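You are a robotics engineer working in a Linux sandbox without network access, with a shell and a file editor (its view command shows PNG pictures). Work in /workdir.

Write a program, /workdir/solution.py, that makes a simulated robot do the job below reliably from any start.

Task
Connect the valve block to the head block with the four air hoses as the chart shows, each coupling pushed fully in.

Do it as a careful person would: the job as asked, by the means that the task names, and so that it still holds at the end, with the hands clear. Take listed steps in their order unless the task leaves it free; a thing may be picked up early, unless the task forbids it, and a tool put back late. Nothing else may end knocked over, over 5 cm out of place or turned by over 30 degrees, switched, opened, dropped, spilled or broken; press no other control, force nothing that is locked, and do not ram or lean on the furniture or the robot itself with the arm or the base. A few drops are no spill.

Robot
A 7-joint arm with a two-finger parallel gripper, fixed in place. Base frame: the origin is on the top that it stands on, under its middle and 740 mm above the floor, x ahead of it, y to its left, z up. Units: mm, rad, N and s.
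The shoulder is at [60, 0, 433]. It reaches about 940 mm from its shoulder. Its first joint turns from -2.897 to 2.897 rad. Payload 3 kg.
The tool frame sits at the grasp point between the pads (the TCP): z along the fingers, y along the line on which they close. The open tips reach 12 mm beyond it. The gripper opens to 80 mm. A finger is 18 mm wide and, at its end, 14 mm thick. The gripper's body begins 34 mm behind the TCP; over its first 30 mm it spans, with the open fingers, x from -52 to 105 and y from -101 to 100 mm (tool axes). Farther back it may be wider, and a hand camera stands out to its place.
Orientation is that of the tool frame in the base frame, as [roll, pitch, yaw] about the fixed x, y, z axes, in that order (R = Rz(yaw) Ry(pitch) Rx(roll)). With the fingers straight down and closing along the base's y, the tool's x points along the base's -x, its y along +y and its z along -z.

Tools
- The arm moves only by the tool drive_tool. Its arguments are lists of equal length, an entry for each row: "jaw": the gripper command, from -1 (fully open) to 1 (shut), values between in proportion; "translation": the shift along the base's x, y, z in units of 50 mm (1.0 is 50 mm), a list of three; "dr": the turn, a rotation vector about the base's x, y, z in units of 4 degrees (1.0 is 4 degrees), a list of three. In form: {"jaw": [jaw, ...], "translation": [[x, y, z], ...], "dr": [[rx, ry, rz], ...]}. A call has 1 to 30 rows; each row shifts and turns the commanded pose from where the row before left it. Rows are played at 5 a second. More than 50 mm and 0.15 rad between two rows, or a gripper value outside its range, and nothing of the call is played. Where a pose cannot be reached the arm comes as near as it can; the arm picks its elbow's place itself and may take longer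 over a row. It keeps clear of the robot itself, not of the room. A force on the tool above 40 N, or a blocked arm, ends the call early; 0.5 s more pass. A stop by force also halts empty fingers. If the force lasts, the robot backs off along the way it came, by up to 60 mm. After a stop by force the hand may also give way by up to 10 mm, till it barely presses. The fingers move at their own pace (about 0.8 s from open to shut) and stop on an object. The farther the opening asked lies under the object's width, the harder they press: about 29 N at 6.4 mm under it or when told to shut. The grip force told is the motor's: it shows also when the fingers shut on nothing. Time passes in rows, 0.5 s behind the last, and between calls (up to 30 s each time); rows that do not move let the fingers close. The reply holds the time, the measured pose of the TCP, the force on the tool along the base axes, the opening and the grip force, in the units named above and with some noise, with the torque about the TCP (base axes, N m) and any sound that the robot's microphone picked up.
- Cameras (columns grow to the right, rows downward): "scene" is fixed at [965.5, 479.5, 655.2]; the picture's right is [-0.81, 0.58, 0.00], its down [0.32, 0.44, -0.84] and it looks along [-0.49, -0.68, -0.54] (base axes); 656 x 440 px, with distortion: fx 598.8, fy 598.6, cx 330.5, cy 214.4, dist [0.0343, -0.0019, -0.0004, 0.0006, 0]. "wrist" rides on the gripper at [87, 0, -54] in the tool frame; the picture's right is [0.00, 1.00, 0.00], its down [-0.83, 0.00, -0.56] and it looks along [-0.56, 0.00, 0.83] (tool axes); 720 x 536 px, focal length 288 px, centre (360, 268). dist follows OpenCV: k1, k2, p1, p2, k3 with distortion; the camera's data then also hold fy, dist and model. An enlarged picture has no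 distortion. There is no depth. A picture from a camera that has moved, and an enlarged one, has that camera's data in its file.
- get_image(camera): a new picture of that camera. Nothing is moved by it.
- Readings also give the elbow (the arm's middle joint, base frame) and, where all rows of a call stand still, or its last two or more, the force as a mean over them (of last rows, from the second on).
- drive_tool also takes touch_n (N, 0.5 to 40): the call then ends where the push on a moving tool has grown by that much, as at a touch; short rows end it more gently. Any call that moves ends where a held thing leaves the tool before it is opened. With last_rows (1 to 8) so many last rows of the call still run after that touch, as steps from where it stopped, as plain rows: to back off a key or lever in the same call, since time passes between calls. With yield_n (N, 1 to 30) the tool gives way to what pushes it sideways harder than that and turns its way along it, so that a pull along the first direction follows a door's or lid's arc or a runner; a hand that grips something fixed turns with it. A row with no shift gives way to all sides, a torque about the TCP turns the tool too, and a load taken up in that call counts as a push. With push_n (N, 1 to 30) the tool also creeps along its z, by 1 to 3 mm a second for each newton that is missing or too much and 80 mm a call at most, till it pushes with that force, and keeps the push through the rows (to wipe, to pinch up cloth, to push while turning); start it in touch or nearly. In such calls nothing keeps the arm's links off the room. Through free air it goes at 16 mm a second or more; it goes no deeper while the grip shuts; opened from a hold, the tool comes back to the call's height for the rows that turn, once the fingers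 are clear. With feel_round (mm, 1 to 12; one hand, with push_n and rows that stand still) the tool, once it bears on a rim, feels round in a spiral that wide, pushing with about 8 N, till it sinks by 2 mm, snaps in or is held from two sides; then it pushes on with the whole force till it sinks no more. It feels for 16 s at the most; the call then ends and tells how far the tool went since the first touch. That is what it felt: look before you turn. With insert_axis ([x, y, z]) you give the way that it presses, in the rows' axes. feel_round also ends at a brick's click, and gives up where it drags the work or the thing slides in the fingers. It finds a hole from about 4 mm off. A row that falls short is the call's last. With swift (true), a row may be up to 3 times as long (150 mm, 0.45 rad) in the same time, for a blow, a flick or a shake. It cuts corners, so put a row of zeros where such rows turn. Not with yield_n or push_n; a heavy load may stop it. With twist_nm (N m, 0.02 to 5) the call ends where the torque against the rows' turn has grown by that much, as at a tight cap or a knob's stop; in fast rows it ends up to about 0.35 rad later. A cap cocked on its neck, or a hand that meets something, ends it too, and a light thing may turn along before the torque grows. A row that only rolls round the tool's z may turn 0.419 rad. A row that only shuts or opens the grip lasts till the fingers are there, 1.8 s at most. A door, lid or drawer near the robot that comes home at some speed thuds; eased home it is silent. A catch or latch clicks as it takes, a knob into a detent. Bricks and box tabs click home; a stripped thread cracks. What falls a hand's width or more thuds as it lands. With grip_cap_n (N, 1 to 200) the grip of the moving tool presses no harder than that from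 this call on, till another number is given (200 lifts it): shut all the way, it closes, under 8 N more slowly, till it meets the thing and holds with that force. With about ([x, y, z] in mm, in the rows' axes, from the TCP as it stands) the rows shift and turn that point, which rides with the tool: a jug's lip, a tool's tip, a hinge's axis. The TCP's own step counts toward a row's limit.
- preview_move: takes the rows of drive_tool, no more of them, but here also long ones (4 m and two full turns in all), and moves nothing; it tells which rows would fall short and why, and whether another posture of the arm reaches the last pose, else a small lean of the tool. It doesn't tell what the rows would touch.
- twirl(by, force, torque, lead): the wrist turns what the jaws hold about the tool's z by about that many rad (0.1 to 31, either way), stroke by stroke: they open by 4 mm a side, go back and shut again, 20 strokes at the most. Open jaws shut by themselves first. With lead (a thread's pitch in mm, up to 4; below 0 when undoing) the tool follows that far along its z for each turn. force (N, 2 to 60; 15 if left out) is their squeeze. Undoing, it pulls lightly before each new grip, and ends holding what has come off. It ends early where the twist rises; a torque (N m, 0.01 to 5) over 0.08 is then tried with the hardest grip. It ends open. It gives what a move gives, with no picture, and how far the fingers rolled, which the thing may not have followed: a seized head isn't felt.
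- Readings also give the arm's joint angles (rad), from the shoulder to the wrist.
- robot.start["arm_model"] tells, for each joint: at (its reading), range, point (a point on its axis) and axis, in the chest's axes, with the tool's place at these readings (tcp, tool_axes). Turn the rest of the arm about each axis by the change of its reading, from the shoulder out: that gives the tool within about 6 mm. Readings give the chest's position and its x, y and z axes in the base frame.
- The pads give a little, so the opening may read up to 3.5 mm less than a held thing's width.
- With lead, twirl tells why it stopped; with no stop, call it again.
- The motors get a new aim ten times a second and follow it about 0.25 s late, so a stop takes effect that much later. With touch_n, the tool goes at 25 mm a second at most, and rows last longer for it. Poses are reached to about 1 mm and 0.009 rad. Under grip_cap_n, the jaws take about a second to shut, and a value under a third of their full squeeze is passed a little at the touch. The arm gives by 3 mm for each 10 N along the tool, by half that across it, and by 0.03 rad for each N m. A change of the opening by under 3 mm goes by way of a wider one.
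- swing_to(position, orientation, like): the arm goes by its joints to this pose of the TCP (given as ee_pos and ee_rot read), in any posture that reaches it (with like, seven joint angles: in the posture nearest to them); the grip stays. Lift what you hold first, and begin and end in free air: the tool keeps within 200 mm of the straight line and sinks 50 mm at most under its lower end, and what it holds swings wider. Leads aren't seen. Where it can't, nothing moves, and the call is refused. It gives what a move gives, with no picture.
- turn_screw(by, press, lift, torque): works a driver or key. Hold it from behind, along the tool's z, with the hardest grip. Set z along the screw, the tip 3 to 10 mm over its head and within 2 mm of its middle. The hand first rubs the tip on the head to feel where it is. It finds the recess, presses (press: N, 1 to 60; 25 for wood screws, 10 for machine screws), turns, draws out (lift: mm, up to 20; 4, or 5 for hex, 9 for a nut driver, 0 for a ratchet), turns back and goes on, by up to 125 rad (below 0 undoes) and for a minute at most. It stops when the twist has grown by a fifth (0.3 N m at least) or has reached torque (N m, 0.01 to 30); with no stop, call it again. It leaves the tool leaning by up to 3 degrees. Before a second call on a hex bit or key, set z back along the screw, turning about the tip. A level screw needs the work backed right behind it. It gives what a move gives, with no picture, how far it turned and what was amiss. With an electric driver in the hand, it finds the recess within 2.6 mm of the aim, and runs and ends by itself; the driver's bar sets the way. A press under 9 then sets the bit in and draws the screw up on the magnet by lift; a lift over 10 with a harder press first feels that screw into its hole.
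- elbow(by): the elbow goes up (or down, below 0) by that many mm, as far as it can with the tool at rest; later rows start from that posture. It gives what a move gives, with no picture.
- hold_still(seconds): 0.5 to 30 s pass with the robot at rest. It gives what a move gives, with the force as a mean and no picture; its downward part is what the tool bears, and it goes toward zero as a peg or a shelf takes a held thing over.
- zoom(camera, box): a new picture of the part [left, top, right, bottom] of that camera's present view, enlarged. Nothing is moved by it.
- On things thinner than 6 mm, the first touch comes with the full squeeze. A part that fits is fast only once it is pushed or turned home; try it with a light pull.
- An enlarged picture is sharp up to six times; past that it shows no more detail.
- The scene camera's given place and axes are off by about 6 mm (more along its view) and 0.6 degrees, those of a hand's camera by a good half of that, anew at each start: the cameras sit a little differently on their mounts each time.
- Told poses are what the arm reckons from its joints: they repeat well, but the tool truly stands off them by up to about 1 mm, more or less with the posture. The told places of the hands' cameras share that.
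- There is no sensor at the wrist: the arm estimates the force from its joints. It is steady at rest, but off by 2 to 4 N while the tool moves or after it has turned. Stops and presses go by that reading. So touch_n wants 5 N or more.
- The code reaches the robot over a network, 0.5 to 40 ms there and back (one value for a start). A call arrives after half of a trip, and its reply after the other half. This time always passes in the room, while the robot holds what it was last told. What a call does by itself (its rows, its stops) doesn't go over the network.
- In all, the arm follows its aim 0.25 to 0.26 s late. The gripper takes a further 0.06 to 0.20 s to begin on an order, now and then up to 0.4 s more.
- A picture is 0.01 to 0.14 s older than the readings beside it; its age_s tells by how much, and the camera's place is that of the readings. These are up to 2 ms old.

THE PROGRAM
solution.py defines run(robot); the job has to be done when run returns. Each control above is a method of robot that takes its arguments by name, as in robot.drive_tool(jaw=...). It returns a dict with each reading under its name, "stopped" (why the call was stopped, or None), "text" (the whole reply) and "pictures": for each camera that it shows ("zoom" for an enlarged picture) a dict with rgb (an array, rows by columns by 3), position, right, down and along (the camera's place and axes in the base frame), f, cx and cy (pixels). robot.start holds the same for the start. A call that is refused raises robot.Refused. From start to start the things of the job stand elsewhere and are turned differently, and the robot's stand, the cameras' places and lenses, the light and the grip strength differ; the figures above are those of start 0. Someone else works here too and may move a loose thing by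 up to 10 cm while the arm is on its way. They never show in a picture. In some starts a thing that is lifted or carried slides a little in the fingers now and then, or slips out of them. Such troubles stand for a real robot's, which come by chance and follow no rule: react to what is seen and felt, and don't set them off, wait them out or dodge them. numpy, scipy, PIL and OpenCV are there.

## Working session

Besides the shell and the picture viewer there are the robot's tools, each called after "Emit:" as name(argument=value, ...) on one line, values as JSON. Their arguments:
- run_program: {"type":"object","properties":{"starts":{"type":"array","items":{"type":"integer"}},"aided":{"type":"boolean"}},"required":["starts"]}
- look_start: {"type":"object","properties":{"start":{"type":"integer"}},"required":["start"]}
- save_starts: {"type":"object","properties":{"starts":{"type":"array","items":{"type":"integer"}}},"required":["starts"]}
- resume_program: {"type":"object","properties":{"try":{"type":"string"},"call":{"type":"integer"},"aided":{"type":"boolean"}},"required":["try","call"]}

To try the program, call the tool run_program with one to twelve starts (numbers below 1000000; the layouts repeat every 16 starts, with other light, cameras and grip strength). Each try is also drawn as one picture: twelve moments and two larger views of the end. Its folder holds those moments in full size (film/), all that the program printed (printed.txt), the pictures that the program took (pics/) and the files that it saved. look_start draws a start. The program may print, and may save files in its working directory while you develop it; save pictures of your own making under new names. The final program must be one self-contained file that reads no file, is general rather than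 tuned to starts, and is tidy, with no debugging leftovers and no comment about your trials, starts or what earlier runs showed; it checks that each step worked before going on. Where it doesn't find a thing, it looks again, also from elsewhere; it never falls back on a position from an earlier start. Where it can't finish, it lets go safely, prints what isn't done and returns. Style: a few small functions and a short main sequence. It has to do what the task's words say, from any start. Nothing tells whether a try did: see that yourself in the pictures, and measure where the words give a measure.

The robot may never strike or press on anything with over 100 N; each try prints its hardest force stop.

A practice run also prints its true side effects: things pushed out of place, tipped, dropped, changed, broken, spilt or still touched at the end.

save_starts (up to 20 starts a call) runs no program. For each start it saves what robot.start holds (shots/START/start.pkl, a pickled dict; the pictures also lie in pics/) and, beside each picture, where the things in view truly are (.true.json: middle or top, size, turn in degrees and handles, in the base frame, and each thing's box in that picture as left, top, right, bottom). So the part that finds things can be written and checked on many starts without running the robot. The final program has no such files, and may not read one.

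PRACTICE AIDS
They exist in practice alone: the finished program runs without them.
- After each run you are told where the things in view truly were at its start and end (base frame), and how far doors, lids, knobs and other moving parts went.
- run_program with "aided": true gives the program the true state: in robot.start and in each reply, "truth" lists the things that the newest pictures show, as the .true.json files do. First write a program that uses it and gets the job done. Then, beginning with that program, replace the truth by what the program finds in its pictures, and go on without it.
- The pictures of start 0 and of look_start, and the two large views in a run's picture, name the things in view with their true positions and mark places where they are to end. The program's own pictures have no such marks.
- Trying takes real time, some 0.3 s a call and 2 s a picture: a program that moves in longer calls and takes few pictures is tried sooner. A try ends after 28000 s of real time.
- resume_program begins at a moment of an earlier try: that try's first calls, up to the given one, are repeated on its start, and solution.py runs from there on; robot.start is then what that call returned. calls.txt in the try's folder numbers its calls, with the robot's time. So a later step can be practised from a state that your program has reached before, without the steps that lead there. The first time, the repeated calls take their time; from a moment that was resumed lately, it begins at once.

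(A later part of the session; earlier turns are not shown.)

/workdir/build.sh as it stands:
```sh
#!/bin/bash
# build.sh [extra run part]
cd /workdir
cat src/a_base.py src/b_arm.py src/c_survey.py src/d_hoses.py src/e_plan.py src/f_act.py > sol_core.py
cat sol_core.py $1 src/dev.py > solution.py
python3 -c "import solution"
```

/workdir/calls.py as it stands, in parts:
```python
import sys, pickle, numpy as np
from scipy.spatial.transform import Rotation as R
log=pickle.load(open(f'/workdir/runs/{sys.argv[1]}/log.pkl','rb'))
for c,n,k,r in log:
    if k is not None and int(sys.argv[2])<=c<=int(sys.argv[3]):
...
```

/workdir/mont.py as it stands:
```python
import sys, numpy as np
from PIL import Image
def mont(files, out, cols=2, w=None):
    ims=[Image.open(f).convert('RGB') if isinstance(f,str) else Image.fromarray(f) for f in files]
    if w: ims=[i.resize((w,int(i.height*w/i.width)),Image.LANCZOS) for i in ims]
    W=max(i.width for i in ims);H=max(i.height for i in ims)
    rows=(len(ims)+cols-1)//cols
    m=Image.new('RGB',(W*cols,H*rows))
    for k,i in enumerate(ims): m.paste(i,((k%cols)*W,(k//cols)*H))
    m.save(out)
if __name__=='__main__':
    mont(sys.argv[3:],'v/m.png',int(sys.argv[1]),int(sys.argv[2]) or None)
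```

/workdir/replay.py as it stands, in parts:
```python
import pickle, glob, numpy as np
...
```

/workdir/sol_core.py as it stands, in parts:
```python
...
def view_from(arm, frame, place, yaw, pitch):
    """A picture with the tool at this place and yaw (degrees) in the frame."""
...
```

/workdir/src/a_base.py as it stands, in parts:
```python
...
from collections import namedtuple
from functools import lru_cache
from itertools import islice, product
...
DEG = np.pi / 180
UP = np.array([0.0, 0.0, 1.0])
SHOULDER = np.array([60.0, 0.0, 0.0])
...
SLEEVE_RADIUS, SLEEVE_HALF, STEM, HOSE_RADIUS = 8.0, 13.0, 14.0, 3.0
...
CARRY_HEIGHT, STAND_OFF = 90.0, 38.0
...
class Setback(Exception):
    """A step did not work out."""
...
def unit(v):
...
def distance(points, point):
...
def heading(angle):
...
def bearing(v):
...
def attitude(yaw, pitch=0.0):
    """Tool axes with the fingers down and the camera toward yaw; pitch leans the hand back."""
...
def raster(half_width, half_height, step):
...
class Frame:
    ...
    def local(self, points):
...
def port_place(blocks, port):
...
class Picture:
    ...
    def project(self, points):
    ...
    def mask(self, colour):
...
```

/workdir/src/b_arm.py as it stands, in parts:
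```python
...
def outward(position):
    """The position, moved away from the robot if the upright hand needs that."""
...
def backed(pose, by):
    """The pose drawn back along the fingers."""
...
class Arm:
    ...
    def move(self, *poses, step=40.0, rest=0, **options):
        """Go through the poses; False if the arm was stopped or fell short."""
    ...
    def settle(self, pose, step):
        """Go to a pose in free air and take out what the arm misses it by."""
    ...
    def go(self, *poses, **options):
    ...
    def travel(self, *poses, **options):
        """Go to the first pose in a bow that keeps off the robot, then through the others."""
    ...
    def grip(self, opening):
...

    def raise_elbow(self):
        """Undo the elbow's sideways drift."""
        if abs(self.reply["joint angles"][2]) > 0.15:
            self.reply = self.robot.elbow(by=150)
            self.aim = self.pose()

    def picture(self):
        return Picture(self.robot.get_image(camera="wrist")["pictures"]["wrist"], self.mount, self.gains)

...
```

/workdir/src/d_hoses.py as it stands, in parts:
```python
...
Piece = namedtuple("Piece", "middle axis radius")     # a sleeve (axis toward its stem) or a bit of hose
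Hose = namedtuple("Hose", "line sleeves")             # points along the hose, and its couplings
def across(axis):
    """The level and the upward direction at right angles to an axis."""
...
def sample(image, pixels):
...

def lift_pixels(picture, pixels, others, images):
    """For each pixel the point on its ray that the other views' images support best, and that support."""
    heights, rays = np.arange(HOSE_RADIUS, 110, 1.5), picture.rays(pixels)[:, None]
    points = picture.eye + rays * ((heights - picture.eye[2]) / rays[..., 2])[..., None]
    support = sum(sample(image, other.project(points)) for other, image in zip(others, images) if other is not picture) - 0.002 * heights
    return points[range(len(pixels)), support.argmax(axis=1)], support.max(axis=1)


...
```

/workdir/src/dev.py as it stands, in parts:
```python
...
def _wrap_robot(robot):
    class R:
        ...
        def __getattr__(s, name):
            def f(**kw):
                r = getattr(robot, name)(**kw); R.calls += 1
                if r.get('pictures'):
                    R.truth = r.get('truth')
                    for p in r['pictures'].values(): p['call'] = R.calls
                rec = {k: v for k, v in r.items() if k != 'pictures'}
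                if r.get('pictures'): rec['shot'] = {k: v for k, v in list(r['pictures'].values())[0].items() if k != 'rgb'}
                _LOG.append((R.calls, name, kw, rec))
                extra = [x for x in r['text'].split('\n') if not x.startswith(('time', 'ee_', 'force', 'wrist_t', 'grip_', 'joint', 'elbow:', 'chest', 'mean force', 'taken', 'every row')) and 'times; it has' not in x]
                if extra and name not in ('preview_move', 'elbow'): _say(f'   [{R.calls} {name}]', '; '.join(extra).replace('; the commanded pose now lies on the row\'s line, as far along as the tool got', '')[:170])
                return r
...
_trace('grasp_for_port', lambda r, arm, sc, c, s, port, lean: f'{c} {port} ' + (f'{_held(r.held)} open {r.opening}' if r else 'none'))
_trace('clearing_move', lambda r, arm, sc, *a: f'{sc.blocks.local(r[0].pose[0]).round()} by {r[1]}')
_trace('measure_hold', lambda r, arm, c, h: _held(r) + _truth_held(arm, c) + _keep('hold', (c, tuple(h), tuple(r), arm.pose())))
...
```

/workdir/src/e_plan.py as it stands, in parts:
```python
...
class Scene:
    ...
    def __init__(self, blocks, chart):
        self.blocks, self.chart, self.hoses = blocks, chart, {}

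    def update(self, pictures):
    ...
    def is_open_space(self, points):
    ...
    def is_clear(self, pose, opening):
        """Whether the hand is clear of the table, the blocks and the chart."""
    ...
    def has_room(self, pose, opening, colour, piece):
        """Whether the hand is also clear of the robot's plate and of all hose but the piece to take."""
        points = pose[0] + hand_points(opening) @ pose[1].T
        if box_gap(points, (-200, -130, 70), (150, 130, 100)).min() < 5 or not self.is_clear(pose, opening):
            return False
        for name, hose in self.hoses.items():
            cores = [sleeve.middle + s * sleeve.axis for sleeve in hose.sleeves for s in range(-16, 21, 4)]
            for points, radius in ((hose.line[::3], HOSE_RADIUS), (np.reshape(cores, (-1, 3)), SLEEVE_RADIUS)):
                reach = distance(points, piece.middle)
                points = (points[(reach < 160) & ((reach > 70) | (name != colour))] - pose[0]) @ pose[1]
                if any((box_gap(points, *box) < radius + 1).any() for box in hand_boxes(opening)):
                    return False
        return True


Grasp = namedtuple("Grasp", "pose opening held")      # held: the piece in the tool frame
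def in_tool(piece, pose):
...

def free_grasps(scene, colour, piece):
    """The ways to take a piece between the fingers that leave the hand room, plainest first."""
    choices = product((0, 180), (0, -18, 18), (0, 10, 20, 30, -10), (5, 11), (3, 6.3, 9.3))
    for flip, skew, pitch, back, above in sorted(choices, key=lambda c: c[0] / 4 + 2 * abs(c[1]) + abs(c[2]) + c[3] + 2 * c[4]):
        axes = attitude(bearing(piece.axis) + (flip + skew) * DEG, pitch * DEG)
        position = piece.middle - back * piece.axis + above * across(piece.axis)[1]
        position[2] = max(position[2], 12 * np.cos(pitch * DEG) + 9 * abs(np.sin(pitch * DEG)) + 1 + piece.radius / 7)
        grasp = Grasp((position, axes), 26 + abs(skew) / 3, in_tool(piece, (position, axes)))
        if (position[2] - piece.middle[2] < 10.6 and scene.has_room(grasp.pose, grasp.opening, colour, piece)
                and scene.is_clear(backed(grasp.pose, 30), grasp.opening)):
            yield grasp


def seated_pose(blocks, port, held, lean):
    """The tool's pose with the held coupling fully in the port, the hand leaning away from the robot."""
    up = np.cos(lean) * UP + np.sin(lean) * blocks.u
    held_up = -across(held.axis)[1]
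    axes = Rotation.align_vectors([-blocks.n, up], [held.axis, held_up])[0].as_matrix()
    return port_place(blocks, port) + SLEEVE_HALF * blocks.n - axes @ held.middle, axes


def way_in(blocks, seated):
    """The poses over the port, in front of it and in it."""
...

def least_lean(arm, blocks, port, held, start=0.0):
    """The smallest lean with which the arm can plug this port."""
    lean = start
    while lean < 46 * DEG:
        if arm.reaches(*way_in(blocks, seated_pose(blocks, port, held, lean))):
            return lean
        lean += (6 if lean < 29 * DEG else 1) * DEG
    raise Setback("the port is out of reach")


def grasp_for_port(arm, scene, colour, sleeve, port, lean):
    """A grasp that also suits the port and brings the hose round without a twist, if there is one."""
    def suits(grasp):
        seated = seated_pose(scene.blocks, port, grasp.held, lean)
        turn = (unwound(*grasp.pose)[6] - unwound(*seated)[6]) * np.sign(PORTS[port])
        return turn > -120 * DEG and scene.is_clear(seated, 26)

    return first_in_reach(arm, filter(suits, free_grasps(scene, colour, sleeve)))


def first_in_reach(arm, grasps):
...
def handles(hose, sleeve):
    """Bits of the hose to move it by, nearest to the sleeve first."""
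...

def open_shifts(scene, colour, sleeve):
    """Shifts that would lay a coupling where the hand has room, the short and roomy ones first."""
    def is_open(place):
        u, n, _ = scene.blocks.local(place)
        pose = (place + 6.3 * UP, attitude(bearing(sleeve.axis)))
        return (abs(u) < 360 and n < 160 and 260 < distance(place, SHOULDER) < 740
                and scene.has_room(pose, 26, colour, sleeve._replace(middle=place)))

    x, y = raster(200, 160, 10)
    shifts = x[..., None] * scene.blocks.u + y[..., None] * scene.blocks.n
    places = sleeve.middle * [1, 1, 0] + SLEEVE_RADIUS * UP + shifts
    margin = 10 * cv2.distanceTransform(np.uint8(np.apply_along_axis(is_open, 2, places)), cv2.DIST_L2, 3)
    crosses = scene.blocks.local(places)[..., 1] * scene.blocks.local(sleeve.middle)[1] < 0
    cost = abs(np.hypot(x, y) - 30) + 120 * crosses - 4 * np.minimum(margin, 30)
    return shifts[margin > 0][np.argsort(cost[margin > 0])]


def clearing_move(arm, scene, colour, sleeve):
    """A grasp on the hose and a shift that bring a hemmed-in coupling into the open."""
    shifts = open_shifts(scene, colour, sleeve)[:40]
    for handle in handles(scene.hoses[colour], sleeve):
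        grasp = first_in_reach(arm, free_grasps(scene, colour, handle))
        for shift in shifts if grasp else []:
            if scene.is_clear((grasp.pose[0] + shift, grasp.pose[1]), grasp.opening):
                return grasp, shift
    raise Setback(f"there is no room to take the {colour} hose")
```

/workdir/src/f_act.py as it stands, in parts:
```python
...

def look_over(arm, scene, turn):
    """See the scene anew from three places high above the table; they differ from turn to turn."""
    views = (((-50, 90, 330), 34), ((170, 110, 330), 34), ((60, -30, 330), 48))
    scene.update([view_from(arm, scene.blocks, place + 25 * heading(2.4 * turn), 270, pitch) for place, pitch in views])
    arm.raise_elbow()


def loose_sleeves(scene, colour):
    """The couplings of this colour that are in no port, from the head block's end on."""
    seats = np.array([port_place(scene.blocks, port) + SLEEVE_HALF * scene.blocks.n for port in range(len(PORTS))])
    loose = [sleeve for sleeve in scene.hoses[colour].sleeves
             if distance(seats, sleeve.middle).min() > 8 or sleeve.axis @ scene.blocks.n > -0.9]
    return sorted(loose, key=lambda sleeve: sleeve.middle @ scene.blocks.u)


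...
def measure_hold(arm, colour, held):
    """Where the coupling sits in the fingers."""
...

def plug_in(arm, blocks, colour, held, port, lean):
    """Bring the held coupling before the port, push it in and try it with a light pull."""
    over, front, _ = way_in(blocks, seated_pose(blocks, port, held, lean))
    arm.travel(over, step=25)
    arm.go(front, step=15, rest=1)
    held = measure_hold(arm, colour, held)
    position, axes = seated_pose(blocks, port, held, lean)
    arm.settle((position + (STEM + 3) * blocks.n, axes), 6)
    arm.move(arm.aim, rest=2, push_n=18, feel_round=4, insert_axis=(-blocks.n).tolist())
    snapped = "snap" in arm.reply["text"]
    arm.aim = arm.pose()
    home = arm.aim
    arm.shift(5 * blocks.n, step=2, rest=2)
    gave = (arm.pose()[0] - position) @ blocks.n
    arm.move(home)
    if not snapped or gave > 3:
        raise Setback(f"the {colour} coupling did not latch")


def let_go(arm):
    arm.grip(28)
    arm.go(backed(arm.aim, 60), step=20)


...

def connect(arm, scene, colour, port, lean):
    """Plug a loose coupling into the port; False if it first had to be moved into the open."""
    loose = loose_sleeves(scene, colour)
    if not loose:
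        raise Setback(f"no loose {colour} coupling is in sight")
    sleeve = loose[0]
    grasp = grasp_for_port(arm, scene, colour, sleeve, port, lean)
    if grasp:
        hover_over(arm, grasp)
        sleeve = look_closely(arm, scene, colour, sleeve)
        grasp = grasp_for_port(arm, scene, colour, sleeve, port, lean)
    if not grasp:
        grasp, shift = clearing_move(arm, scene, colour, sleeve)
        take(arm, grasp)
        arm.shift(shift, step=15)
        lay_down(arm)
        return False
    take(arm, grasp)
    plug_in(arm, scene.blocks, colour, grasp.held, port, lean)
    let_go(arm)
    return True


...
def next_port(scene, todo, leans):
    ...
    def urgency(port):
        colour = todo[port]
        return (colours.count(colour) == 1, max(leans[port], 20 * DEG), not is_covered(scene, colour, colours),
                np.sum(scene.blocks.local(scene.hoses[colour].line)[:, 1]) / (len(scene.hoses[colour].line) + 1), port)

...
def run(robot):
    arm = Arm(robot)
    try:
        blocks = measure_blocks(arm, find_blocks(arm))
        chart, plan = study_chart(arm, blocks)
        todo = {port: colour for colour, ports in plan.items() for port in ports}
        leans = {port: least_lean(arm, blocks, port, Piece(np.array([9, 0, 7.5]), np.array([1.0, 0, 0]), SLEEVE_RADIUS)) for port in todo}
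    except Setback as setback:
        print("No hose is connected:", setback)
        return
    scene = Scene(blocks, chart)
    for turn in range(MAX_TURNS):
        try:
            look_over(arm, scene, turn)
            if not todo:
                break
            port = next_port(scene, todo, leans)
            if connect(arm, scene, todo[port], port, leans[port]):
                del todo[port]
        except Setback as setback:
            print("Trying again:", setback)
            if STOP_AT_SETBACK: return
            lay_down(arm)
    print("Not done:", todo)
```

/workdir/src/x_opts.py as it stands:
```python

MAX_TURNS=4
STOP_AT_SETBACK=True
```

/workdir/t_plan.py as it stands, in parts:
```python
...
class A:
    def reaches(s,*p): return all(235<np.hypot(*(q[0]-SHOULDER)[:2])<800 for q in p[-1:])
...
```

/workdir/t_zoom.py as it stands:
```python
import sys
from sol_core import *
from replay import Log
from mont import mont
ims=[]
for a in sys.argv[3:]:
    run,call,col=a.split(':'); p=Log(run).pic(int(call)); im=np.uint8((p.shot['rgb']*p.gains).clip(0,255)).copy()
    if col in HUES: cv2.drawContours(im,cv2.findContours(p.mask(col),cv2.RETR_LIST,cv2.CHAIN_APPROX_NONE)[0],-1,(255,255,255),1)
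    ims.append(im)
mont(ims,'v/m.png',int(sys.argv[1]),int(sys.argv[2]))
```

```bash
cd /workdir && python3 calls.py 011_start7 41 45; python3 calls.py 011_start11 49 55 j; python3 calls.py 011_start0 51 57 j;  python3 t_zoom.py 2 720 011_start7:29:yellow 011_start7:33:yellow 011_start0:79:no 011_start0:61:no
```

```text
41 drive 2  49.8 [292.3, 61.6, 69.3] [173.   0.   0.] F [0.3, 0.7, 0.4] w 26.0 
42 drive 10 {'touch_n': 12} 52.8 [292.1, 62.1, 14.3] [173.   0.  -0.] F [-0.5, -0.7, 0.8] w 26.0 
43 drive 1  53.9 [292.0, 62.5, 14.3] [173.  -0.   0.] F [-0.11, 0.05, 0.15] w 14.8 
44 drive 4  55.2 [292.2, 62.2, 69.1] [173.  -0.   0.] F [0.3, -1.5, -2.1] w 0.0 
45 drive 14  56.2 [292.6, 62.3, 68.7] [173.  -0.   0.] F [-0.3, -1.0, -1.6] w 0.0 
49 drive 5  63.8 [288.0, -29.9, 34.5] [-90.  -0.  -1.] F [1.3, 0.1, -0.2] w 14.8 [ 1.95 -0.78 -2.61  2.72 -2.2   0.45 -0.12]
50 drive 3 {'push_n': 18, 'feel_round': 4} 68.3 [287.7, -46.9, 34.3] [-89.  -0.  -2.] F [1.98, 7.11, -0.4] w 14.8 [ 1.92 -0.78 -2.64  2.7  -2.19  0.4  -0.2 ]
51 drive 5  69.8 [287.7, -45.8, 34.1] [-89.  -0.  -1.] F [1.73, -7.72, 1.3] w 14.5 [ 1.86 -0.8  -2.6   2.72 -2.18  0.45 -0.23]
52 drive 1  70.6 [287.6, -45.9, 34.4] [-89.  -0.  -2.] F [3.0, 3.3, 1.0] w 14.5 [ 1.85 -0.8  -2.61  2.71 -2.18  0.44 -0.24]
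53 drive 1  71.5 [287.5, -47.2, 34.6] [-89.  -0.  -2.] F [2.73, 0.98, 0.16] w 28.5 [ 1.85 -0.8  -2.61  2.71 -2.18  0.44 -0.24]
54 drive 3  72.6 [288.2, -47.8, 94.3] [-89.  -0.  -2.] F [2.3, -0.2, -0.9] w 28.5 [ 1.84 -0.51 -2.54  2.84 -1.96  0.28 -0.37]
55 drive 8  74.1 [314.2, -34.1, 145.0] [-89.  -0.   6.] F [2.7, 0.7, -0.6] w 28.5 [ 2.17 -0.14 -2.58  2.96 -1.44  0.18 -0.57]
51 drive 5  64.5 [240.1, -22.5, 31.9] [-90. -18.   1.] F [0.5, -2.0, -0.1] w 14.7 [ 1.09  0.85 -0.58  2.78  1.72  0.6  -2.78]
52 drive 2  65.5 [240.3, -23.3, 31.8] [-90. -18.   0.] F [0.3, -2.0, -0.6] w 14.7 [ 1.09  0.85 -0.58  2.78  1.71  0.61 -2.78]
53 drive 3 {'push_n': 18, 'feel_round': 4} 70.1 [240.1, -40.8, 31.9] [-89. -18.  -1.] F [-0.21, 5.16, -0.7] w 14.7 [ 1.04  0.87 -0.6   2.78  1.71  0.63 -2.86]
54 drive 5  71.6 [239.9, -39.2, 32.0] [-90. -18.  -1.] F [1.0, -9.11, -3.14] w 14.7 [ 1.04  0.87 -0.6   2.78  1.71  0.62 -2.85]
55 drive 1  72.3 [240.0, -39.2, 32.2] [-90. -18.  -1.] F [-1.7, 4.8, -0.1] w 14.7 [ 1.04  0.87 -0.6   2.78  1.71  0.63 -2.85]
56 drive 1  73.6 [240.0, -39.2, 32.1] [-90. -18.  -1.] F [-0.33, 0.11, -0.59] w 27.8 [ 1.04  0.87 -0.6   2.78  1.71  0.63 -2.85]
57 drive 3  74.7 [258.7, -41.5, 88.7] [-90. -18.  -1.] F [-0.4, 0.3, 0.0] w 27.8 [ 1.15  0.64 -0.82  2.88  1.38  0.58 -2.65]
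```

View /workdir/v/m.png

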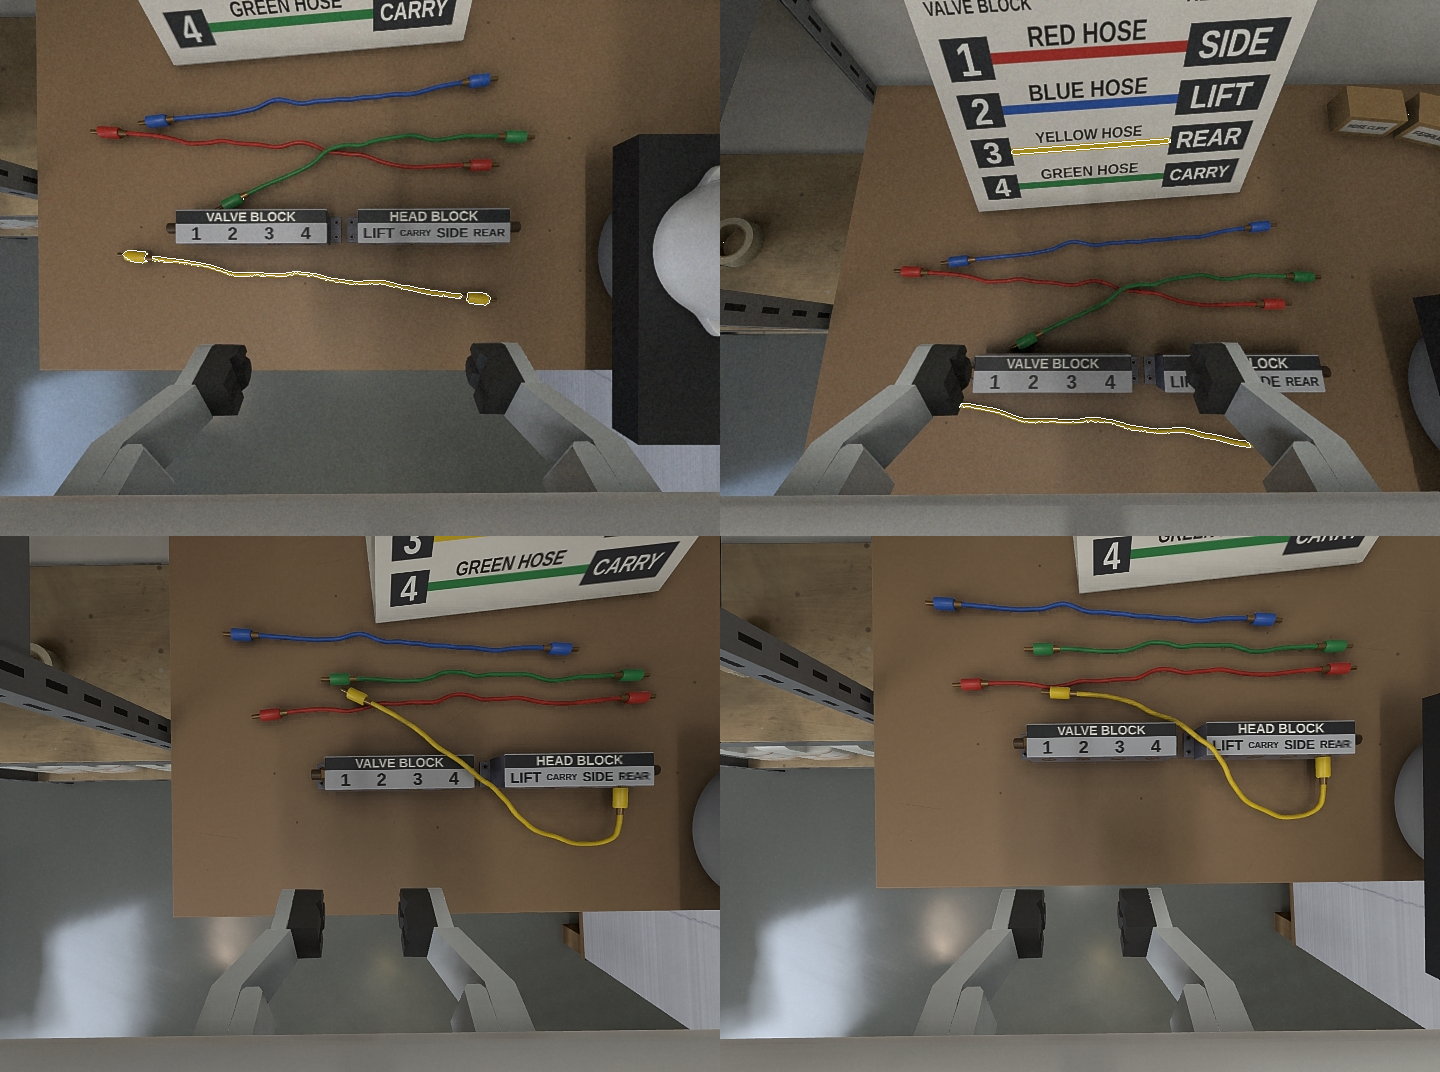

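```bash
cd /workdir && python3 - <<'E'
d=open('src/d_hoses.py').read()
old=d[d.index('def lift_pixels'):]
d=d.replace(old,'''def crests(pictures, masks, blur, window, slack):
    """Points in space, with their strengths, where the blurred masks have a crest in two views or more."""
    images = [cv2.GaussianBlur(np.float32(mask), (0, 0), blur * p.f / p.eye[2]) for p, mask in zip(pictures, masks)]
    heights, found = np.arange(HOSE_RADIUS, 110, 1.5), [np.zeros((0, 4))]
    for picture, image in zip(pictures, images):
        rows, columns = np.nonzero((image > 0.45) & (image >= slack * cv2.dilate(image, np.ones((window, window)))))
        if 0 < len(rows) < 30000:
            rays = picture.rays(np.c_[columns, rows])[:, None]
            points = picture.eye + rays * ((heights - picture.eye[2]) / rays[..., 2])[..., None]
            support = np.array([sample(i, p.project(points)) for p, i in zip(pictures, images) if p is not picture])
            best = np.arange(len(rows)), (support.sum(axis=0) - 0.002 * heights).argmax(axis=1)
            found.append(np.c_[points[best], np.minimum(support.max(axis=0)[best], image[rows, columns])])
    found = np.vstack(found)
    return found[found[:, 3] > 0.45]


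def find_hose(pictures, colour, is_open_space):
    """A hose's centre line and sleeves, from several pictures taken from above."""
    masks = [picture.mask(colour) for picture in pictures]
    line, bulges = crests(pictures, masks, 2, 3, 0.96)[:, :3], crests(pictures, masks, 7, 13, 1)
    line, bulges, sleeves = line[is_open_space(line)], bulges[np.argsort(-bulges[:, 3]), :3], []
    for bulge in bulges[is_open_space(bulges)]:
        middle = bulges[distance(bulges, bulge) < 12].mean(axis=0)
        away = middle - line[abs(distance(line, middle) - 34) < 10]
        is_end = len(away) > 5 and np.linalg.norm(away.mean(axis=0)) > 22
        if is_end and len(sleeves) < 2 and all(distance(middle, sleeve.middle) > 20 for sleeve in sleeves):
            axis = unit(np.median(away, axis=0))
            middle[2] = max(middle[2], SLEEVE_RADIUS + SLEEVE_HALF * abs(axis[2]))
            sleeves.append(Piece(middle, axis, SLEEVE_RADIUS))
    for sleeve in sleeves:
        line = line[distance(line, sleeve.middle) > 24]
    return Hose(line[cKDTree(line).query_ball_point(line, 4, return_length=True) > 4], sleeves)


''')
open('src/d_hoses.py','w').write(d)

b=open('src/b_arm.py').read()
old=b[b.index('    def raise_elbow'):b.index('    def picture')]
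b=b.replace(old,'''    def straighten(self):
        """Bring the elbow back over the arm if it has swung to one side."""
        joints = self.reply["joint angles"]
        if abs(joints[2]) > 0.4:
            with suppress(self.robot.Refused):
                self.reply = self.robot.swing_to(position=self.reply["ee_pos"], orientation=self.reply["ee_rot"],
                                                 like=[bearing(self.aim[0] - SHOULDER), 0, 0, *joints[3:]])
                self.aim = self.pose()

''')
open('src/b_arm.py','w').write(b)
a=open('src/a_base.py').read()
a=a.replace("from functools","from contextlib import suppress\nfrom functools").replace("islice, ","")
open('src/a_base.py','w').write(a)

e=open('src/e_plan.py').read()
old=e[e.index('def free_grasps'):e.index('def seated_pose')]
e=e.replace(old,'''def cramp(pose):
    """How much nearer to the robot the wrist is than the arm likes."""
    return max(0, 280 - np.hypot(*(backed(pose, 250)[0] - SHOULDER)[:2]))


def free_grasps(scene, colour, piece):
    """The ways to take a piece between the fingers that leave the hand room, plainest first."""
    rated = []
    for flip, skew, pitch, back, above, play in product((0, 180), (0, -18, 18), (0, 10, 20, 30, -10),
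                                                        (5, 11, 0), (3, 6.3, 9.3), (11, 5)):
        axes = attitude(bearing(piece.axis) + (flip + skew) * DEG, pitch * DEG)
        position = piece.middle - back * piece.axis + above * across(piece.axis)[1]
        position[2] = max(position[2], abs(axes[2]) @ [9, 0, 12] + 1 + piece.radius / 7)
        cost = flip / 4 + 2 * abs(skew) + abs(pitch) + abs(back - 5) + above ** 2 / 4 - 2 * play + cramp((position, axes)) / 2
        if position[2] - piece.middle[2] < 10.6:
            rated.append((cost, Grasp((position, axes), 2 * piece.radius + play + abs(skew) / 3, in_tool(piece, (position, axes)))))
    for _, grasp in sorted(rated, key=lambda pair: pair[0]):
        if scene.has_room(grasp.pose, grasp.opening, colour, piece) and scene.is_clear(backed(grasp.pose, 30), grasp.opening):
            yield grasp


''')
old=e[e.index('def least_lean'):e.index('def grasp_for_port')]
e=e.replace(old,'''def least_lean(arm, blocks, port):
    """The smallest lean with which the arm can plug this port."""
    held = Piece(np.array([9, 0, 7.5]), np.array([1.0, 0, 0]), SLEEVE_RADIUS)
    for lean in np.array([*range(0, 30, 6), *range(30, 46)]) * DEG:
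        seated = seated_pose(blocks, port, held, lean)
        if (lean > 10 * DEG or not cramp(seated)) and arm.reaches(*way_in(blocks, seated)):
            return lean
    raise Setback("a port is out of reach")


''')
old=e[e.index('def open_shifts'):]
e=e.replace(old,'''def open_shifts(scene, colour, sleeve):
    """Shifts that would lay a coupling where the hand has room, the short and roomy ones first."""
    def is_open(place):
        u, n, _ = scene.blocks.local(place)
        pose = (place + 6.3 * UP, attitude(bearing(sleeve.axis)))
        return (abs(u) < 380 and n < 180 and 240 < distance(place, SHOULDER) < 760
                and scene.has_room(pose, 26, colour, sleeve._replace(middle=place)))

    x, y = raster(200, 240, 10)
    shifts = x[..., None] * scene.blocks.u + y[..., None] * scene.blocks.n
    places = sleeve.middle * [1, 1, 0] + SLEEVE_RADIUS * UP + shifts
    margin = 10 * cv2.distanceTransform(np.uint8(np.apply_along_axis(is_open, 2, places)), cv2.DIST_L2, 3)
    crosses = scene.blocks.local(places)[..., 1] * scene.blocks.local(sleeve.middle)[1] < 0
    cost = abs(np.hypot(x, y) - 30) + 120 * (crosses & (colour not in scene.plugged.values())) - 5 * np.minimum(margin, 40)
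    return shifts[margin > 0][np.argsort(cost[margin > 0])]


def clearing_move(arm, scene, colour, sleeve):
    """A grasp on the hose and a shift that bring a hemmed-in coupling into the open without pulling on a port."""
    anchors = [port_place(scene.blocks, port) for port, name in scene.plugged.items() if name == colour]
    for handle in handles(scene.hoses[colour], sleeve):
        grasp = first_in_reach(arm, free_grasps(scene, colour, handle))
        if grasp:
            (position, axes), length = grasp.pose, distance(handle.middle, sleeve.middle)
            lifted = Piece(handle.middle + length * handle.axis, handle.axis, sleeve.radius) if length < 100 else sleeve
            for shift in open_shifts(scene, colour, lifted):
                slack = all(distance(position + shift, anchor) < distance(position, anchor) for anchor in anchors)
                if slack and scene.is_clear((position + shift, axes), grasp.opening):
                    return grasp, shift
    raise Setback(f"there is no room to take the {colour} hose")


''')
e=e.replace("self.blocks, self.chart, self.hoses = blocks, chart, {}","self.blocks, self.chart, self.hoses, self.plugged = blocks, chart, {}, {}")
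e=e.replace("(reach > 70) | (name != colour)","(reach > 70) | (name != colour)")
open('src/e_plan.py','w').write(e)

f=open('src/f_act.py').read()
old=f[f.index('def look_over'):f.index('def loose_sleeves')]
f=f.replace(old,'''def look_over(arm, scene, turn):
    """See the scene anew from four places high above the table; they differ from turn to turn."""
    position, axes = arm.aim
    arm.move((outward(position), axes), (outward(position) + max(0, 170 - position[2]) * UP, axes))
    views = (((170, 100, 330), 25), ((-50, 80, 330), 25), ((40, -20, 330), 25), ((130, -20, 330), 48))
    scene.update([view_from(arm, scene.blocks, place + 25 * heading(2.4 * turn), 270, pitch) for place, pitch in views])
    arm.straighten()


''')
old=f[f.index('def plug_in'):f.index('def connect')]
f=f.replace(old,'''def push_home(arm, blocks, seated):
    """Push the coupling into the port and try it with a light pull; True if it has latched."""
    arm.settle((seated[0] + (STEM + 3) * blocks.n, seated[1]), 8)
    arm.move(arm.aim, rest=2, push_n=18, feel_round=4, insert_axis=(-blocks.n).tolist())
    home = arm.aim = arm.pose()
    fully_in = "snap" in arm.reply["text"] or (home[0] - seated[0]) @ blocks.n < 1
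    arm.shift(5 * blocks.n, step=2, rest=2)
    holds = (arm.pose()[0] - home[0]) @ blocks.n < 2.8
    arm.shift(-4 * blocks.n)
    return fully_in and holds


def plug_in(arm, blocks, colour, held, port, lean):
    """Bring the held coupling before the port, measure how it is held and push it home."""
    seated = seated_pose(blocks, port, held, lean)
    arm.travel(way_in(blocks, seated)[0], step=25)
    for _ in range(3):
        arm.go(way_in(blocks, seated)[1], step=6, rest=1, touch_n=16)
        held = measure_hold(arm, colour, held)
        seated = seated_pose(blocks, port, held, lean)
        if push_home(arm, blocks, seated):
            return
    arm.go(way_in(blocks, seated)[1], step=6, touch_n=16)
    raise Setback(f"the {colour} coupling did not latch")


def let_go(arm):
    arm.grip(27)
    arm.move(backed(arm.aim, max(0, CARRY_HEIGHT - arm.aim[0][2])), step=20)


def lay_down(arm):
    """Lower what the fingers hold till it is borne, open them and draw back."""
    if arm.opening < 10 and arm.reply["grip_width"] > 3:
        arm.shift((16 - arm.aim[0][2]) * UP, step=6, touch_n=8)
    let_go(arm)


''')
f=f.replace("arm.shift(shift, step=15)","arm.shift(shift, step=10, touch_n=12)")
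f=f.replace("    let_go(arm)\n    return True","    scene.plugged[port] = colour\n    let_go(arm)\n    return True")
f=f.replace("least_lean(arm, blocks, port, Piece(np.array([9, 0, 7.5]), np.array([1.0, 0, 0]), SLEEVE_RADIUS))","least_lean(arm, blocks, port)")
f=f.replace("max(leans[port], 20 * DEG)","max(leans[port], 15 * DEG)")
open('src/f_act.py','w').write(f)
d=open('src/dev.py').read()
d=d.replace("'taken', 'every row'","'taken', 'every row', 'stops so far'").replace("by {r[1]}","by {sc.blocks.local(r[1] + sc.blocks.origin).round()}")
d=d.replace("as far along as the tool got', '')","as far along as the tool got', '').replace('; the commanded pose is now the measured one', '').replace('the tool went since the first touch', 'went').replace('; stopped in row 3: it sank and bears again, or is held from two sides', ' sank').replace('the force on the tool changed by as much as was asked', 'touch').replace('out of reach, approached as far as the arm can', 'REACH')")
open('src/dev.py','w').write(d)
E
printf '\nMAX_TURNS=18\nSTOP_AT_SETBACK=False\n' > src/x_opts.py; ./build.sh src/x_opts.py; python3 t_hoses.py | cut -c1-250; python3 t_plan.py
```

```text
4 [0.96 1.   1.04] 0.3 8 r[-1.2 -0.3 3.2]-1,11/0 r[0.8 0.2 0.4]0,2/0 y[-2.8 0.3 0.8]-0,-4/0 y[1.8 -0.8 1. ]1,-5/0 g[-2.8 0.5 0.5]0,-1/0 g[-0.2 -0.3 -0.8]-3,11/11 b[-2. -0.1 0.5]-0,-1/0 b[2.9 -0.9 0.2]-0,1/0
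6 [0.94 1.01 1.06] 0.3 8 r[-1.3 -0.8 1.1]0,5/0 r[2.3 -0.8 1. ]1,-2/0 y[-0. -0.1 0. ]-1,0/0 y[1.6 -0.3 1. ]1,-0/0 g[-1.7 -0.4 0.6]-0,2/0 g[0.8 -0.1 1.5]0,1/0 b[1.3 -0.8 1. ]1,0/-3 b[0.6 1.3 3.6]-2,7/0
7 [0.98 1.01 1.02] 0.3 8 r[3.4 0.7 0. ]-0,0/0 r[-0.3 0.  2.5]1,0/0 y[-3.3 0.4 0.5]0,2/0 y[1.6 0.2 0.6]1,2/0 g[-1.  0.5 1.5]0,-2/0 g[0.4 1.1 0.8]1,3/0 b[-0.7 0.5 1.5]-0,-2/0 b[1.8 1.4 1. ]1,2/0
9 [0.96 1.01 1.04] 0.3 8 r[-1.2 -2.  2. ]-0,2/0 r[0.8 0.7 0.2]1,1/0 y[-0.2 -0.5 2. ]0,2/0 y[2.1 1.7 0.6]2,2/0 g[0.2 0.3 0.8]0,3/0 g[-2.5 -0.7 2. ]-1,-1/-2 b[-1.  1.  1.5]-2,1/0 b[-67.7 -54.4  0. ]-5,0/0
11 [0.98 1.01 1.01] 0.2 8 r[-2.2 -1.  0.3]1,-2/0 r[2.4 0. 0.4]1,2/0 y[-0.7 -0.3 1.8]0,7/0 y[1.5 -1.  0.4]-0,2/0 g[-1.1 0.1 1.2]-1,5/0 g[1.3 0.3 0.4]1,2/0 b[1. -0.7 0.3]0,-2/-3 b[0.3 0.9 2.6]-2,5/0
14 [0.96 0.99 1.05] 0.3 8 r[-4.3 0.7 2.3]-1,4/4 r[7.4 1.9 21.9]-2,59/4 y[-3.  1.9 1.5]-1,1/0 y[-0.3 -1.1 0.2]-1,1/0 g[-2.7 1.1 3. ]1,1/0 g[-1.9 -0.3 0.3]0,-2/0 b[-2.  0.9 1.6]1,3/0 b[-7.2 -0.1 1.2]2,-6/0
15 [0.98 1.02 1.  ] 0.3 8 r[-1.7 -2.9 -1. ]-1,1/-1 r[1.6 1. 0.2]-0,1/0 y[0.5 0.8 2.7]-1,9/0 y[0.9 0.9 1.2]0,5/0 g[1.3 0. -0. ]8,-2/-3 g[-0.5 -0.5 0.1]5,5/3 b[0.6 1.9 1.2]3,5/0 b[-0.2 -3.  0.3]-0,-2/0
4 3.3 ['red', 'yellow'] 1.1 r5:[ 3. 10.]9,27 y5:SHIFT[-168.  -59.    9.][-118.  -57.   13.][-30. -10.   0.] g5:[5. 6.]1,27 b5:[3. 8.]11,33
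6 9.4 ['yellow'] 1.0 r5:[4. 7.]5,27 y5:SHIFT[-147. -195.    8.][ 241. -181.   13.][-180.   30.    0.] g5:SHIFT[-184. -124.    9.][-104. -126.   13.][-130.  -80.    0.] b5:[5. 3.]-7,27
7 1.3 ['red'] 1.0 r5:[5. 4.]0,27 y5:[5. 6.]-2,27 g5:[4. 7.]12,27 b5:[5. 5.]2,33
9 12.9 ['red'] 1.1 r5:SHIFT[-265. -107.   10.][-86. -93.  13.][ 70. -40.   0.] y5:SHIFT[-162.   61.   10.][-113.   62.   13.][60. 70.  0.] g5:SHIFT[-291.  -37.   10.][-112. -117.   13.][160. 180.   0.] there is no room to take the blue hose
11 9.2 ['green'] 1.0 r5:SHIFT[-186.  -87.    8.][-138.  -81.   13.][-60. -90.   0.] y5:SHIFT[-202.   76.   10.][-149.   70.   13.][60. 20.  0.] g5:SHIFT[-104. -228.    9.][   7. -199.   13.][-150.   40.    0.] b5:[4. 7.]5,27
14 10.3 ['yellow'] 1.2 there is no room to take the red hose y5:SHIFT[-173.  -56.   10.][-121.  -66.   13.][ 30. -30.   0.] g5:[5. 3.]-1,27 b5:[5. 5.]6,27
15 8.4 ['red', 'blue'] 1.2 r5:SHIFT[-246. -114.   11.][-193. -113.   14.][-100. -110.    0.] y5:SHIFT[-289.  -39.   10.][-144.  -56.   13.][120. -30.   0.] g5:SHIFT[-320.  -96.    9.][-107. -119.   13.][140. -50.   0.] b5:[-0.  6.]2,27
```

```bash
cd /workdir && python3 - <<'E'
d=open('src/d_hoses.py').read()
d=d.replace('''    line, bulges, sleeves = line[is_open_space(line)], bulges[np.argsort(-bulges[:, 3]), :3], []
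''','''    votes = (distance(bulges[:, None, :3], bulges[:, :3]) < 9) @ (bulges[:, 3] - 0.45)
    line, bulges, sleeves = line[is_open_space(line)], bulges[np.argsort(-votes), :3], []
''')
open('src/d_hoses.py','w').write(d)
E
./build.sh src/x_opts.py; python3 t_hoses.py | grep '^14'
```

```text
14 [0.96 0.99 1.05] 0.3 8 r[-2.  0.  0.5]1,-2/1 r[-4.3 0.7 2.3]-1,4/4 y[-3.  1.9 1.5]-1,1/0 y[-0.3 -1.1 0.2]-1,1/0 g[-2.7 1.1 3. ]1,1/0 g[-1.9 -0.3 0.3]0,-2/0 b[-2.  0.9 1.6]1,3/0 b[-7.2 -0.1 1.2]2,-6/0
```

Emit:
run_program(starts=[0,1,2,5,7,11], aided=true)

```text
start 0: the program ran to its end; ended at 509 s after 362 calls; force stops 0; side effects: none; picture: runs/012_start0/film.png
truly, at the start (base frame, mm): red hose middle [468.0, -189.0, 4.0]; red coupling middle [736.0, -179.0, 8.0], turned 92.0 degrees; red coupling middle [199.0, -196.0, 8.0], turned 92.0 degrees; blue hose middle [540.0, -284.0, 4.0]; blue coupling middle [774.0, -296.0, 8.0], turned 87.0 degrees; blue coupling middle [307.0, -269.0, 8.0], turned 87.0 degrees; yellow hose middle [435.0, -147.0, 4.0]; yellow coupling middle [684.0, -139.0, 8.0], turned 92.0 degrees; yellow coupling middle [186.0, -155.0, 8.0], turned 92.0 degrees; green hose middle [418.0, -231.0, 4.0]; green coupling middle [632.0, -229.0, 8.0], turned 90.0 degrees; green coupling middle [204.0, -229.0, 8.0], turned 90.0 degrees
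truly, at the end (base frame, mm): red hose middle [462.0, 61.0, 11.0]; red coupling middle [622.0, -52.0, 26.0], turned 0.0 degrees; red coupling middle [286.0, -51.0, 26.0], turned -180.0 degrees; blue hose middle [473.0, -135.0, 9.0]; blue coupling middle [627.0, -297.0, 8.0], turned 53.0 degrees; blue coupling middle [382.0, -52.0, 26.0], turned -179.0 degrees; yellow hose middle [387.0, -19.0, 32.0]; yellow coupling middle [527.0, -52.0, 26.0], turned -2.0 degrees; yellow coupling middle [239.0, -51.0, 26.0], turned 178.0 degrees; green hose middle [409.0, 60.0, 15.0]; green coupling middle [478.0, -51.0, 26.0], turned 0.0 degrees; green coupling middle [334.0, -51.0, 26.0], turned -179.0 degrees; hose chart middle [377.0, -429.0, 133.0], turned -174.0 degrees
[266] Trying again: the green coupling did not latch
[332] Trying again: a pose is out of reach
[336] Trying again: a pose is out of reach
[340] Trying again: a pose is out of reach
[344] Trying again: a pose is out of reach
[348] Trying again: a pose is out of reach
[352] Trying again: a pose is out of reach
[356] Trying again: a pose is out of reach
[360] Trying again: a pose is out of reach
[362] Not done: {1: 'blue'}

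start 1: the program ran to its end; ended at 428 s after 312 calls; force stops 0; side effects: none; picture: runs/012_start1/film.png
truly, at the start (base frame, mm): red hose middle [559.0, -159.0, 4.0]; red coupling middle [826.0, -131.0, 8.0], turned 95.0 degrees; red coupling middle [291.0, -185.0, 8.0], turned 96.0 degrees; blue hose middle [546.0, -267.0, 4.0]; blue coupling middle [780.0, -259.0, 8.0], turned 92.0 degrees; blue coupling middle [312.0, -274.0, 8.0], turned 92.0 degrees; yellow hose middle [448.0, -145.0, 6.0]; yellow coupling middle [695.0, -171.0, 9.0], turned 79.0 degrees; yellow coupling middle [199.0, -134.0, 8.0], turned 88.0 degrees; green hose middle [479.0, -228.0, 4.0]; green coupling middle [693.0, -226.0, 8.0], turned 90.0 degrees; green coupling middle [265.0, -226.0, 8.0], turned 90.0 degrees; hose chart middle [490.0, -419.0, 133.0], turned 175.0 degrees; pack of hose clips middle [85.0, -500.0, 20.0], turned 174.0 degrees
truly, at the end (base frame, mm): red hose middle [508.0, -42.0, 29.0]; red coupling middle [672.0, -53.0, 26.0], turned 0.0 degrees; red coupling middle [337.0, -51.0, 26.0], turned 178.0 degrees; blue hose middle [487.0, -104.0, 22.0]; blue coupling middle [573.0, -293.0, 9.0], turned 42.0 degrees; blue coupling middle [432.0, -52.0, 26.0], turned -179.0 degrees; yellow hose middle [424.0, 60.0, 11.0]; yellow coupling middle [576.0, -52.0, 26.0], turned 0.0 degrees; yellow coupling middle [288.0, -51.0, 26.0], turned -180.0 degrees; green hose middle [457.0, 59.0, 16.0]; green coupling middle [528.0, -52.0, 26.0], turned 0.0 degrees; green coupling middle [384.0, -51.0, 26.0], turned -179.0 degrees; hose chart middle [490.0, -419.0, 133.0], turned 175.0 degrees
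[278] Trying again: a pose is out of reach
[282] Trying again: a pose is out of reach
[286] Trying again: a pose is out of reach
[290] Trying again: a pose is out of reach
[294] Trying again: a pose is out of reach
[298] Trying again: a pose is out of reach
[302] Trying again: a pose is out of reach
[306] Trying again: a pose is out of reach
[310] Trying again: a pose is out of reach
[312] Not done: {1: 'blue'}

start 2: the program ran to its end; ended at 820 s after 509 calls; force stops 1, the hardest at 40 N; side effects: blue hose is still touched; picture: runs/012_start2/film.png
truly, at the start (base frame, mm): red hose middle [581.0, -146.0, 4.0]; red coupling middle [848.0, -111.0, 8.0], turned 97.0 degrees; red coupling middle [314.0, -180.0, 8.0], turned 97.0 degrees; blue hose middle [491.0, -269.0, 4.0]; blue coupling middle [725.0, -271.0, 8.0], turned 89.0 degrees; blue coupling middle [257.0, -266.0, 8.0], turned 89.0 degrees; yellow hose middle [423.0, -152.0, 6.0]; yellow coupling middle [666.0, -188.0, 9.0], turned 73.0 degrees; yellow coupling middle [174.0, -150.0, 8.0], turned 92.0 degrees; green hose middle [538.0, -223.0, 4.0]; green coupling middle [751.0, -211.0, 8.0], turned 92.0 degrees; green coupling middle [324.0, -230.0, 8.0], turned 93.0 degrees
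truly, at the end (base frame, mm): red hose middle [486.0, -1.0, 11.0]; red coupling middle [335.0, -51.0, 26.0], turned -178.0 degrees; blue hose middle [523.0, -47.0, 189.0]; blue coupling middle [634.0, -136.0, 352.0], turned 64.0 degrees; blue coupling middle [433.0, -51.0, 27.0], turned 177.0 degrees; yellow hose middle [449.0, -14.0, 14.0]; yellow coupling middle [577.0, -52.0, 26.0], turned 177.0 degrees; yellow coupling middle [288.0, -51.0, 26.0], turned 0.0 degrees; green hose middle [468.0, -9.0, 12.0]; green coupling middle [529.0, -51.0, 26.0], turned -2.0 degrees; green coupling middle [384.0, -51.0, 26.0], turned -179.0 degrees; hose chart middle [384.0, -410.0, 133.0], turned -173.0 degrees
[155] Trying again: the yellow coupling did not latch
[223] Trying again: the yellow coupling is not where it was
[476] Trying again: the blue coupling did not latch
[507] Trying again: no loose blue coupling is in sight
[509] Not done: {1: 'blue'}

start 5: the program ran to its end; ended at 608 s after 393 calls; force stops 0; side effects: none; picture: runs/012_start5/film.png
truly, at the start (base frame, mm): red hose middle [604.0, -78.0, 4.0]; red coupling middle [872.0, -63.0, 8.0], turned 93.0 degrees; red coupling middle [335.0, -91.0, 8.0], turned 93.0 degrees; blue hose middle [536.0, -174.0, 4.0]; blue coupling middle [769.0, -193.0, 8.0], turned 85.0 degrees; blue coupling middle [303.0, -153.0, 8.0], turned 85.0 degrees; yellow hose middle [454.0, 100.0, 4.0]; yellow coupling middle [699.0, 60.0, 8.0], turned 85.0 degrees; yellow coupling middle [219.0, 176.0, 8.0], turned 63.0 degrees; green hose middle [414.0, -134.0, 4.0]; green coupling middle [628.0, -142.0, 8.0], turned 87.0 degrees; green coupling middle [200.0, -122.0, 8.0], turned 87.0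 degrees; hose chart middle [410.0, -316.0, 133.0], turned 180.0 degrees
truly, at the end (base frame, mm): red hose middle [498.0, 68.0, 26.0]; red coupling middle [672.0, 48.0, 26.0], turned 1.0 degrees; red coupling middle [336.0, 49.0, 26.0], turned 179.0 degrees; blue hose middle [541.0, 165.0, 16.0]; blue coupling middle [624.0, 49.0, 26.0], turned -2.0 degrees; blue coupling middle [432.0, 49.0, 26.0], turned -180.0 degrees; yellow hose middle [434.0, 160.0, 11.0]; yellow coupling middle [576.0, 48.0, 26.0], turned 0.0 degrees; yellow coupling middle [288.0, 49.0, 26.0], turned 179.0 degrees; green hose middle [663.0, 68.0, 13.0]; green coupling middle [792.0, -79.0, 8.0], turned -153.0 degrees; green coupling middle [528.0, 48.0, 26.0], turned 0.0 degrees; hose chart middle [410.0, -316.0, 133.0], turned 180.0 degrees
[393] Not done: {}

start 7: the program ran to its end; ended at 698 s after 481 calls; force stops 0; side effects: none; picture: runs/012_start7/film.png
truly, at the start (base frame, mm): red hose middle [551.0, -154.0, 4.0]; red coupling middle [819.0, -179.0, 8.0], turned 87.0 degrees; red coupling middle [283.0, -129.0, 8.0], turned 90.0 degrees; blue hose middle [518.0, -224.0, 4.0]; blue coupling middle [750.0, -195.0, 8.0], turned 97.0 degrees; blue coupling middle [285.0, -250.0, 8.0], turned 97.0 degrees; yellow hose middle [534.0, 32.0, 4.0]; yellow coupling middle [781.0, 1.0, 8.0], turned 83.0 degrees; yellow coupling middle [287.0, 62.0, 8.0], turned 83.0 degrees; green hose middle [444.0, -149.0, 6.0]; green coupling middle [642.0, -78.0, 8.0], turned 117.0 degrees; green coupling middle [233.0, -170.0, 8.0], turned 88.0 degrees; hose chart middle [524.0, -390.0, 133.0], turned -175.0 degrees
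truly, at the end (base frame, mm): red hose middle [499.0, 111.0, 15.0]; red coupling middle [672.0, -3.0, 26.0], turned -1.0 degrees; red coupling middle [336.0, -1.0, 26.0], turned -179.0 degrees; blue hose middle [520.0, 3.0, 31.0]; blue coupling middle [624.0, -3.0, 26.0], turned 1.0 degrees; blue coupling middle [432.0, -1.0, 26.0], turned 180.0 degrees; yellow hose middle [435.0, 110.0, 11.0]; yellow coupling middle [576.0, -2.0, 25.0], turned 0.0 degrees; yellow coupling middle [288.0, -1.0, 26.0], turned 179.0 degrees; green hose middle [457.0, 109.0, 14.0]; green coupling middle [528.0, -2.0, 26.0], turned -1.0 degrees; green coupling middle [383.0, -1.0, 26.0], turned -179.0 degrees; hose chart middle [524.0, -390.0, 133.0], turned -175.0 degrees
[358] Trying again: the blue coupling did not latch
[405] Trying again: stopped in row 1: the held thing left the tool; the commanded pose is now the measured one
[481] Not done: {}

start 11: the program ran to its end; ended at 789 s after 519 calls; force stops 0; side effects: none; picture: runs/012_start11/film.png
truly, at the start (base frame, mm): red hose middle [564.0, -156.0, 4.0]; red coupling middle [833.0, -132.0, 8.0], turned 97.0 degrees; red coupling middle [296.0, -174.0, 8.0], turned 96.0 degrees; blue hose middle [439.0, -232.0, 5.0]; blue coupling middle [667.0, -283.0, 8.0], turned 75.0 degrees; blue coupling middle [210.0, -180.0, 8.0], turned 75.0 degrees; yellow hose middle [526.0, -38.0, 4.0]; yellow coupling middle [773.0, -64.0, 8.0], turned 84.0 degrees; yellow coupling middle [278.0, -12.0, 8.0], turned 84.0 degrees; green hose middle [586.0, -269.0, 4.0]; green coupling middle [794.0, -219.0, 8.0], turned 102.0 degrees; green coupling middle [377.0, -316.0, 8.0], turned 103.0 degrees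; hose chart middle [520.0, -457.0, 133.0], turned 177.0 degrees
truly, at the end (base frame, mm): red hose middle [491.0, -9.0, 18.0]; red coupling middle [672.0, -52.0, 26.0], turned 0.0 degrees; red coupling middle [335.0, -51.0, 26.0], turned -178.0 degrees; blue hose middle [535.0, 63.0, 18.0]; blue coupling middle [625.0, -52.0, 26.0], turned -1.0 degrees; blue coupling middle [431.0, -51.0, 26.0], turned -178.0 degrees; yellow hose middle [440.0, 59.0, 12.0]; yellow coupling middle [576.0, -52.0, 25.0], turned 0.0 degrees; yellow coupling middle [289.0, -51.0, 26.0], turned 178.0 degrees; green hose middle [489.0, 15.0, 13.0]; green coupling middle [574.0, 39.0, 8.0], turned 59.0 degrees; green coupling middle [383.0, -51.0, 26.0], turned -179.0 degrees; hose chart middle [520.0, -457.0, 133.0], turned 177.0 degrees
[44] Trying again: the hand met something on its way down
[339] Trying again: the green coupling did not latch
[411] Trying again: the green coupling did not latch
[429] Trying again: the hand met something on its way down
[494] Trying again: the green coupling did not latch
[506] Trying again: no loose green coupling is in sight
[517] Trying again: no loose green coupling is in sight
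[519] Not done: {3: 'green'}
```

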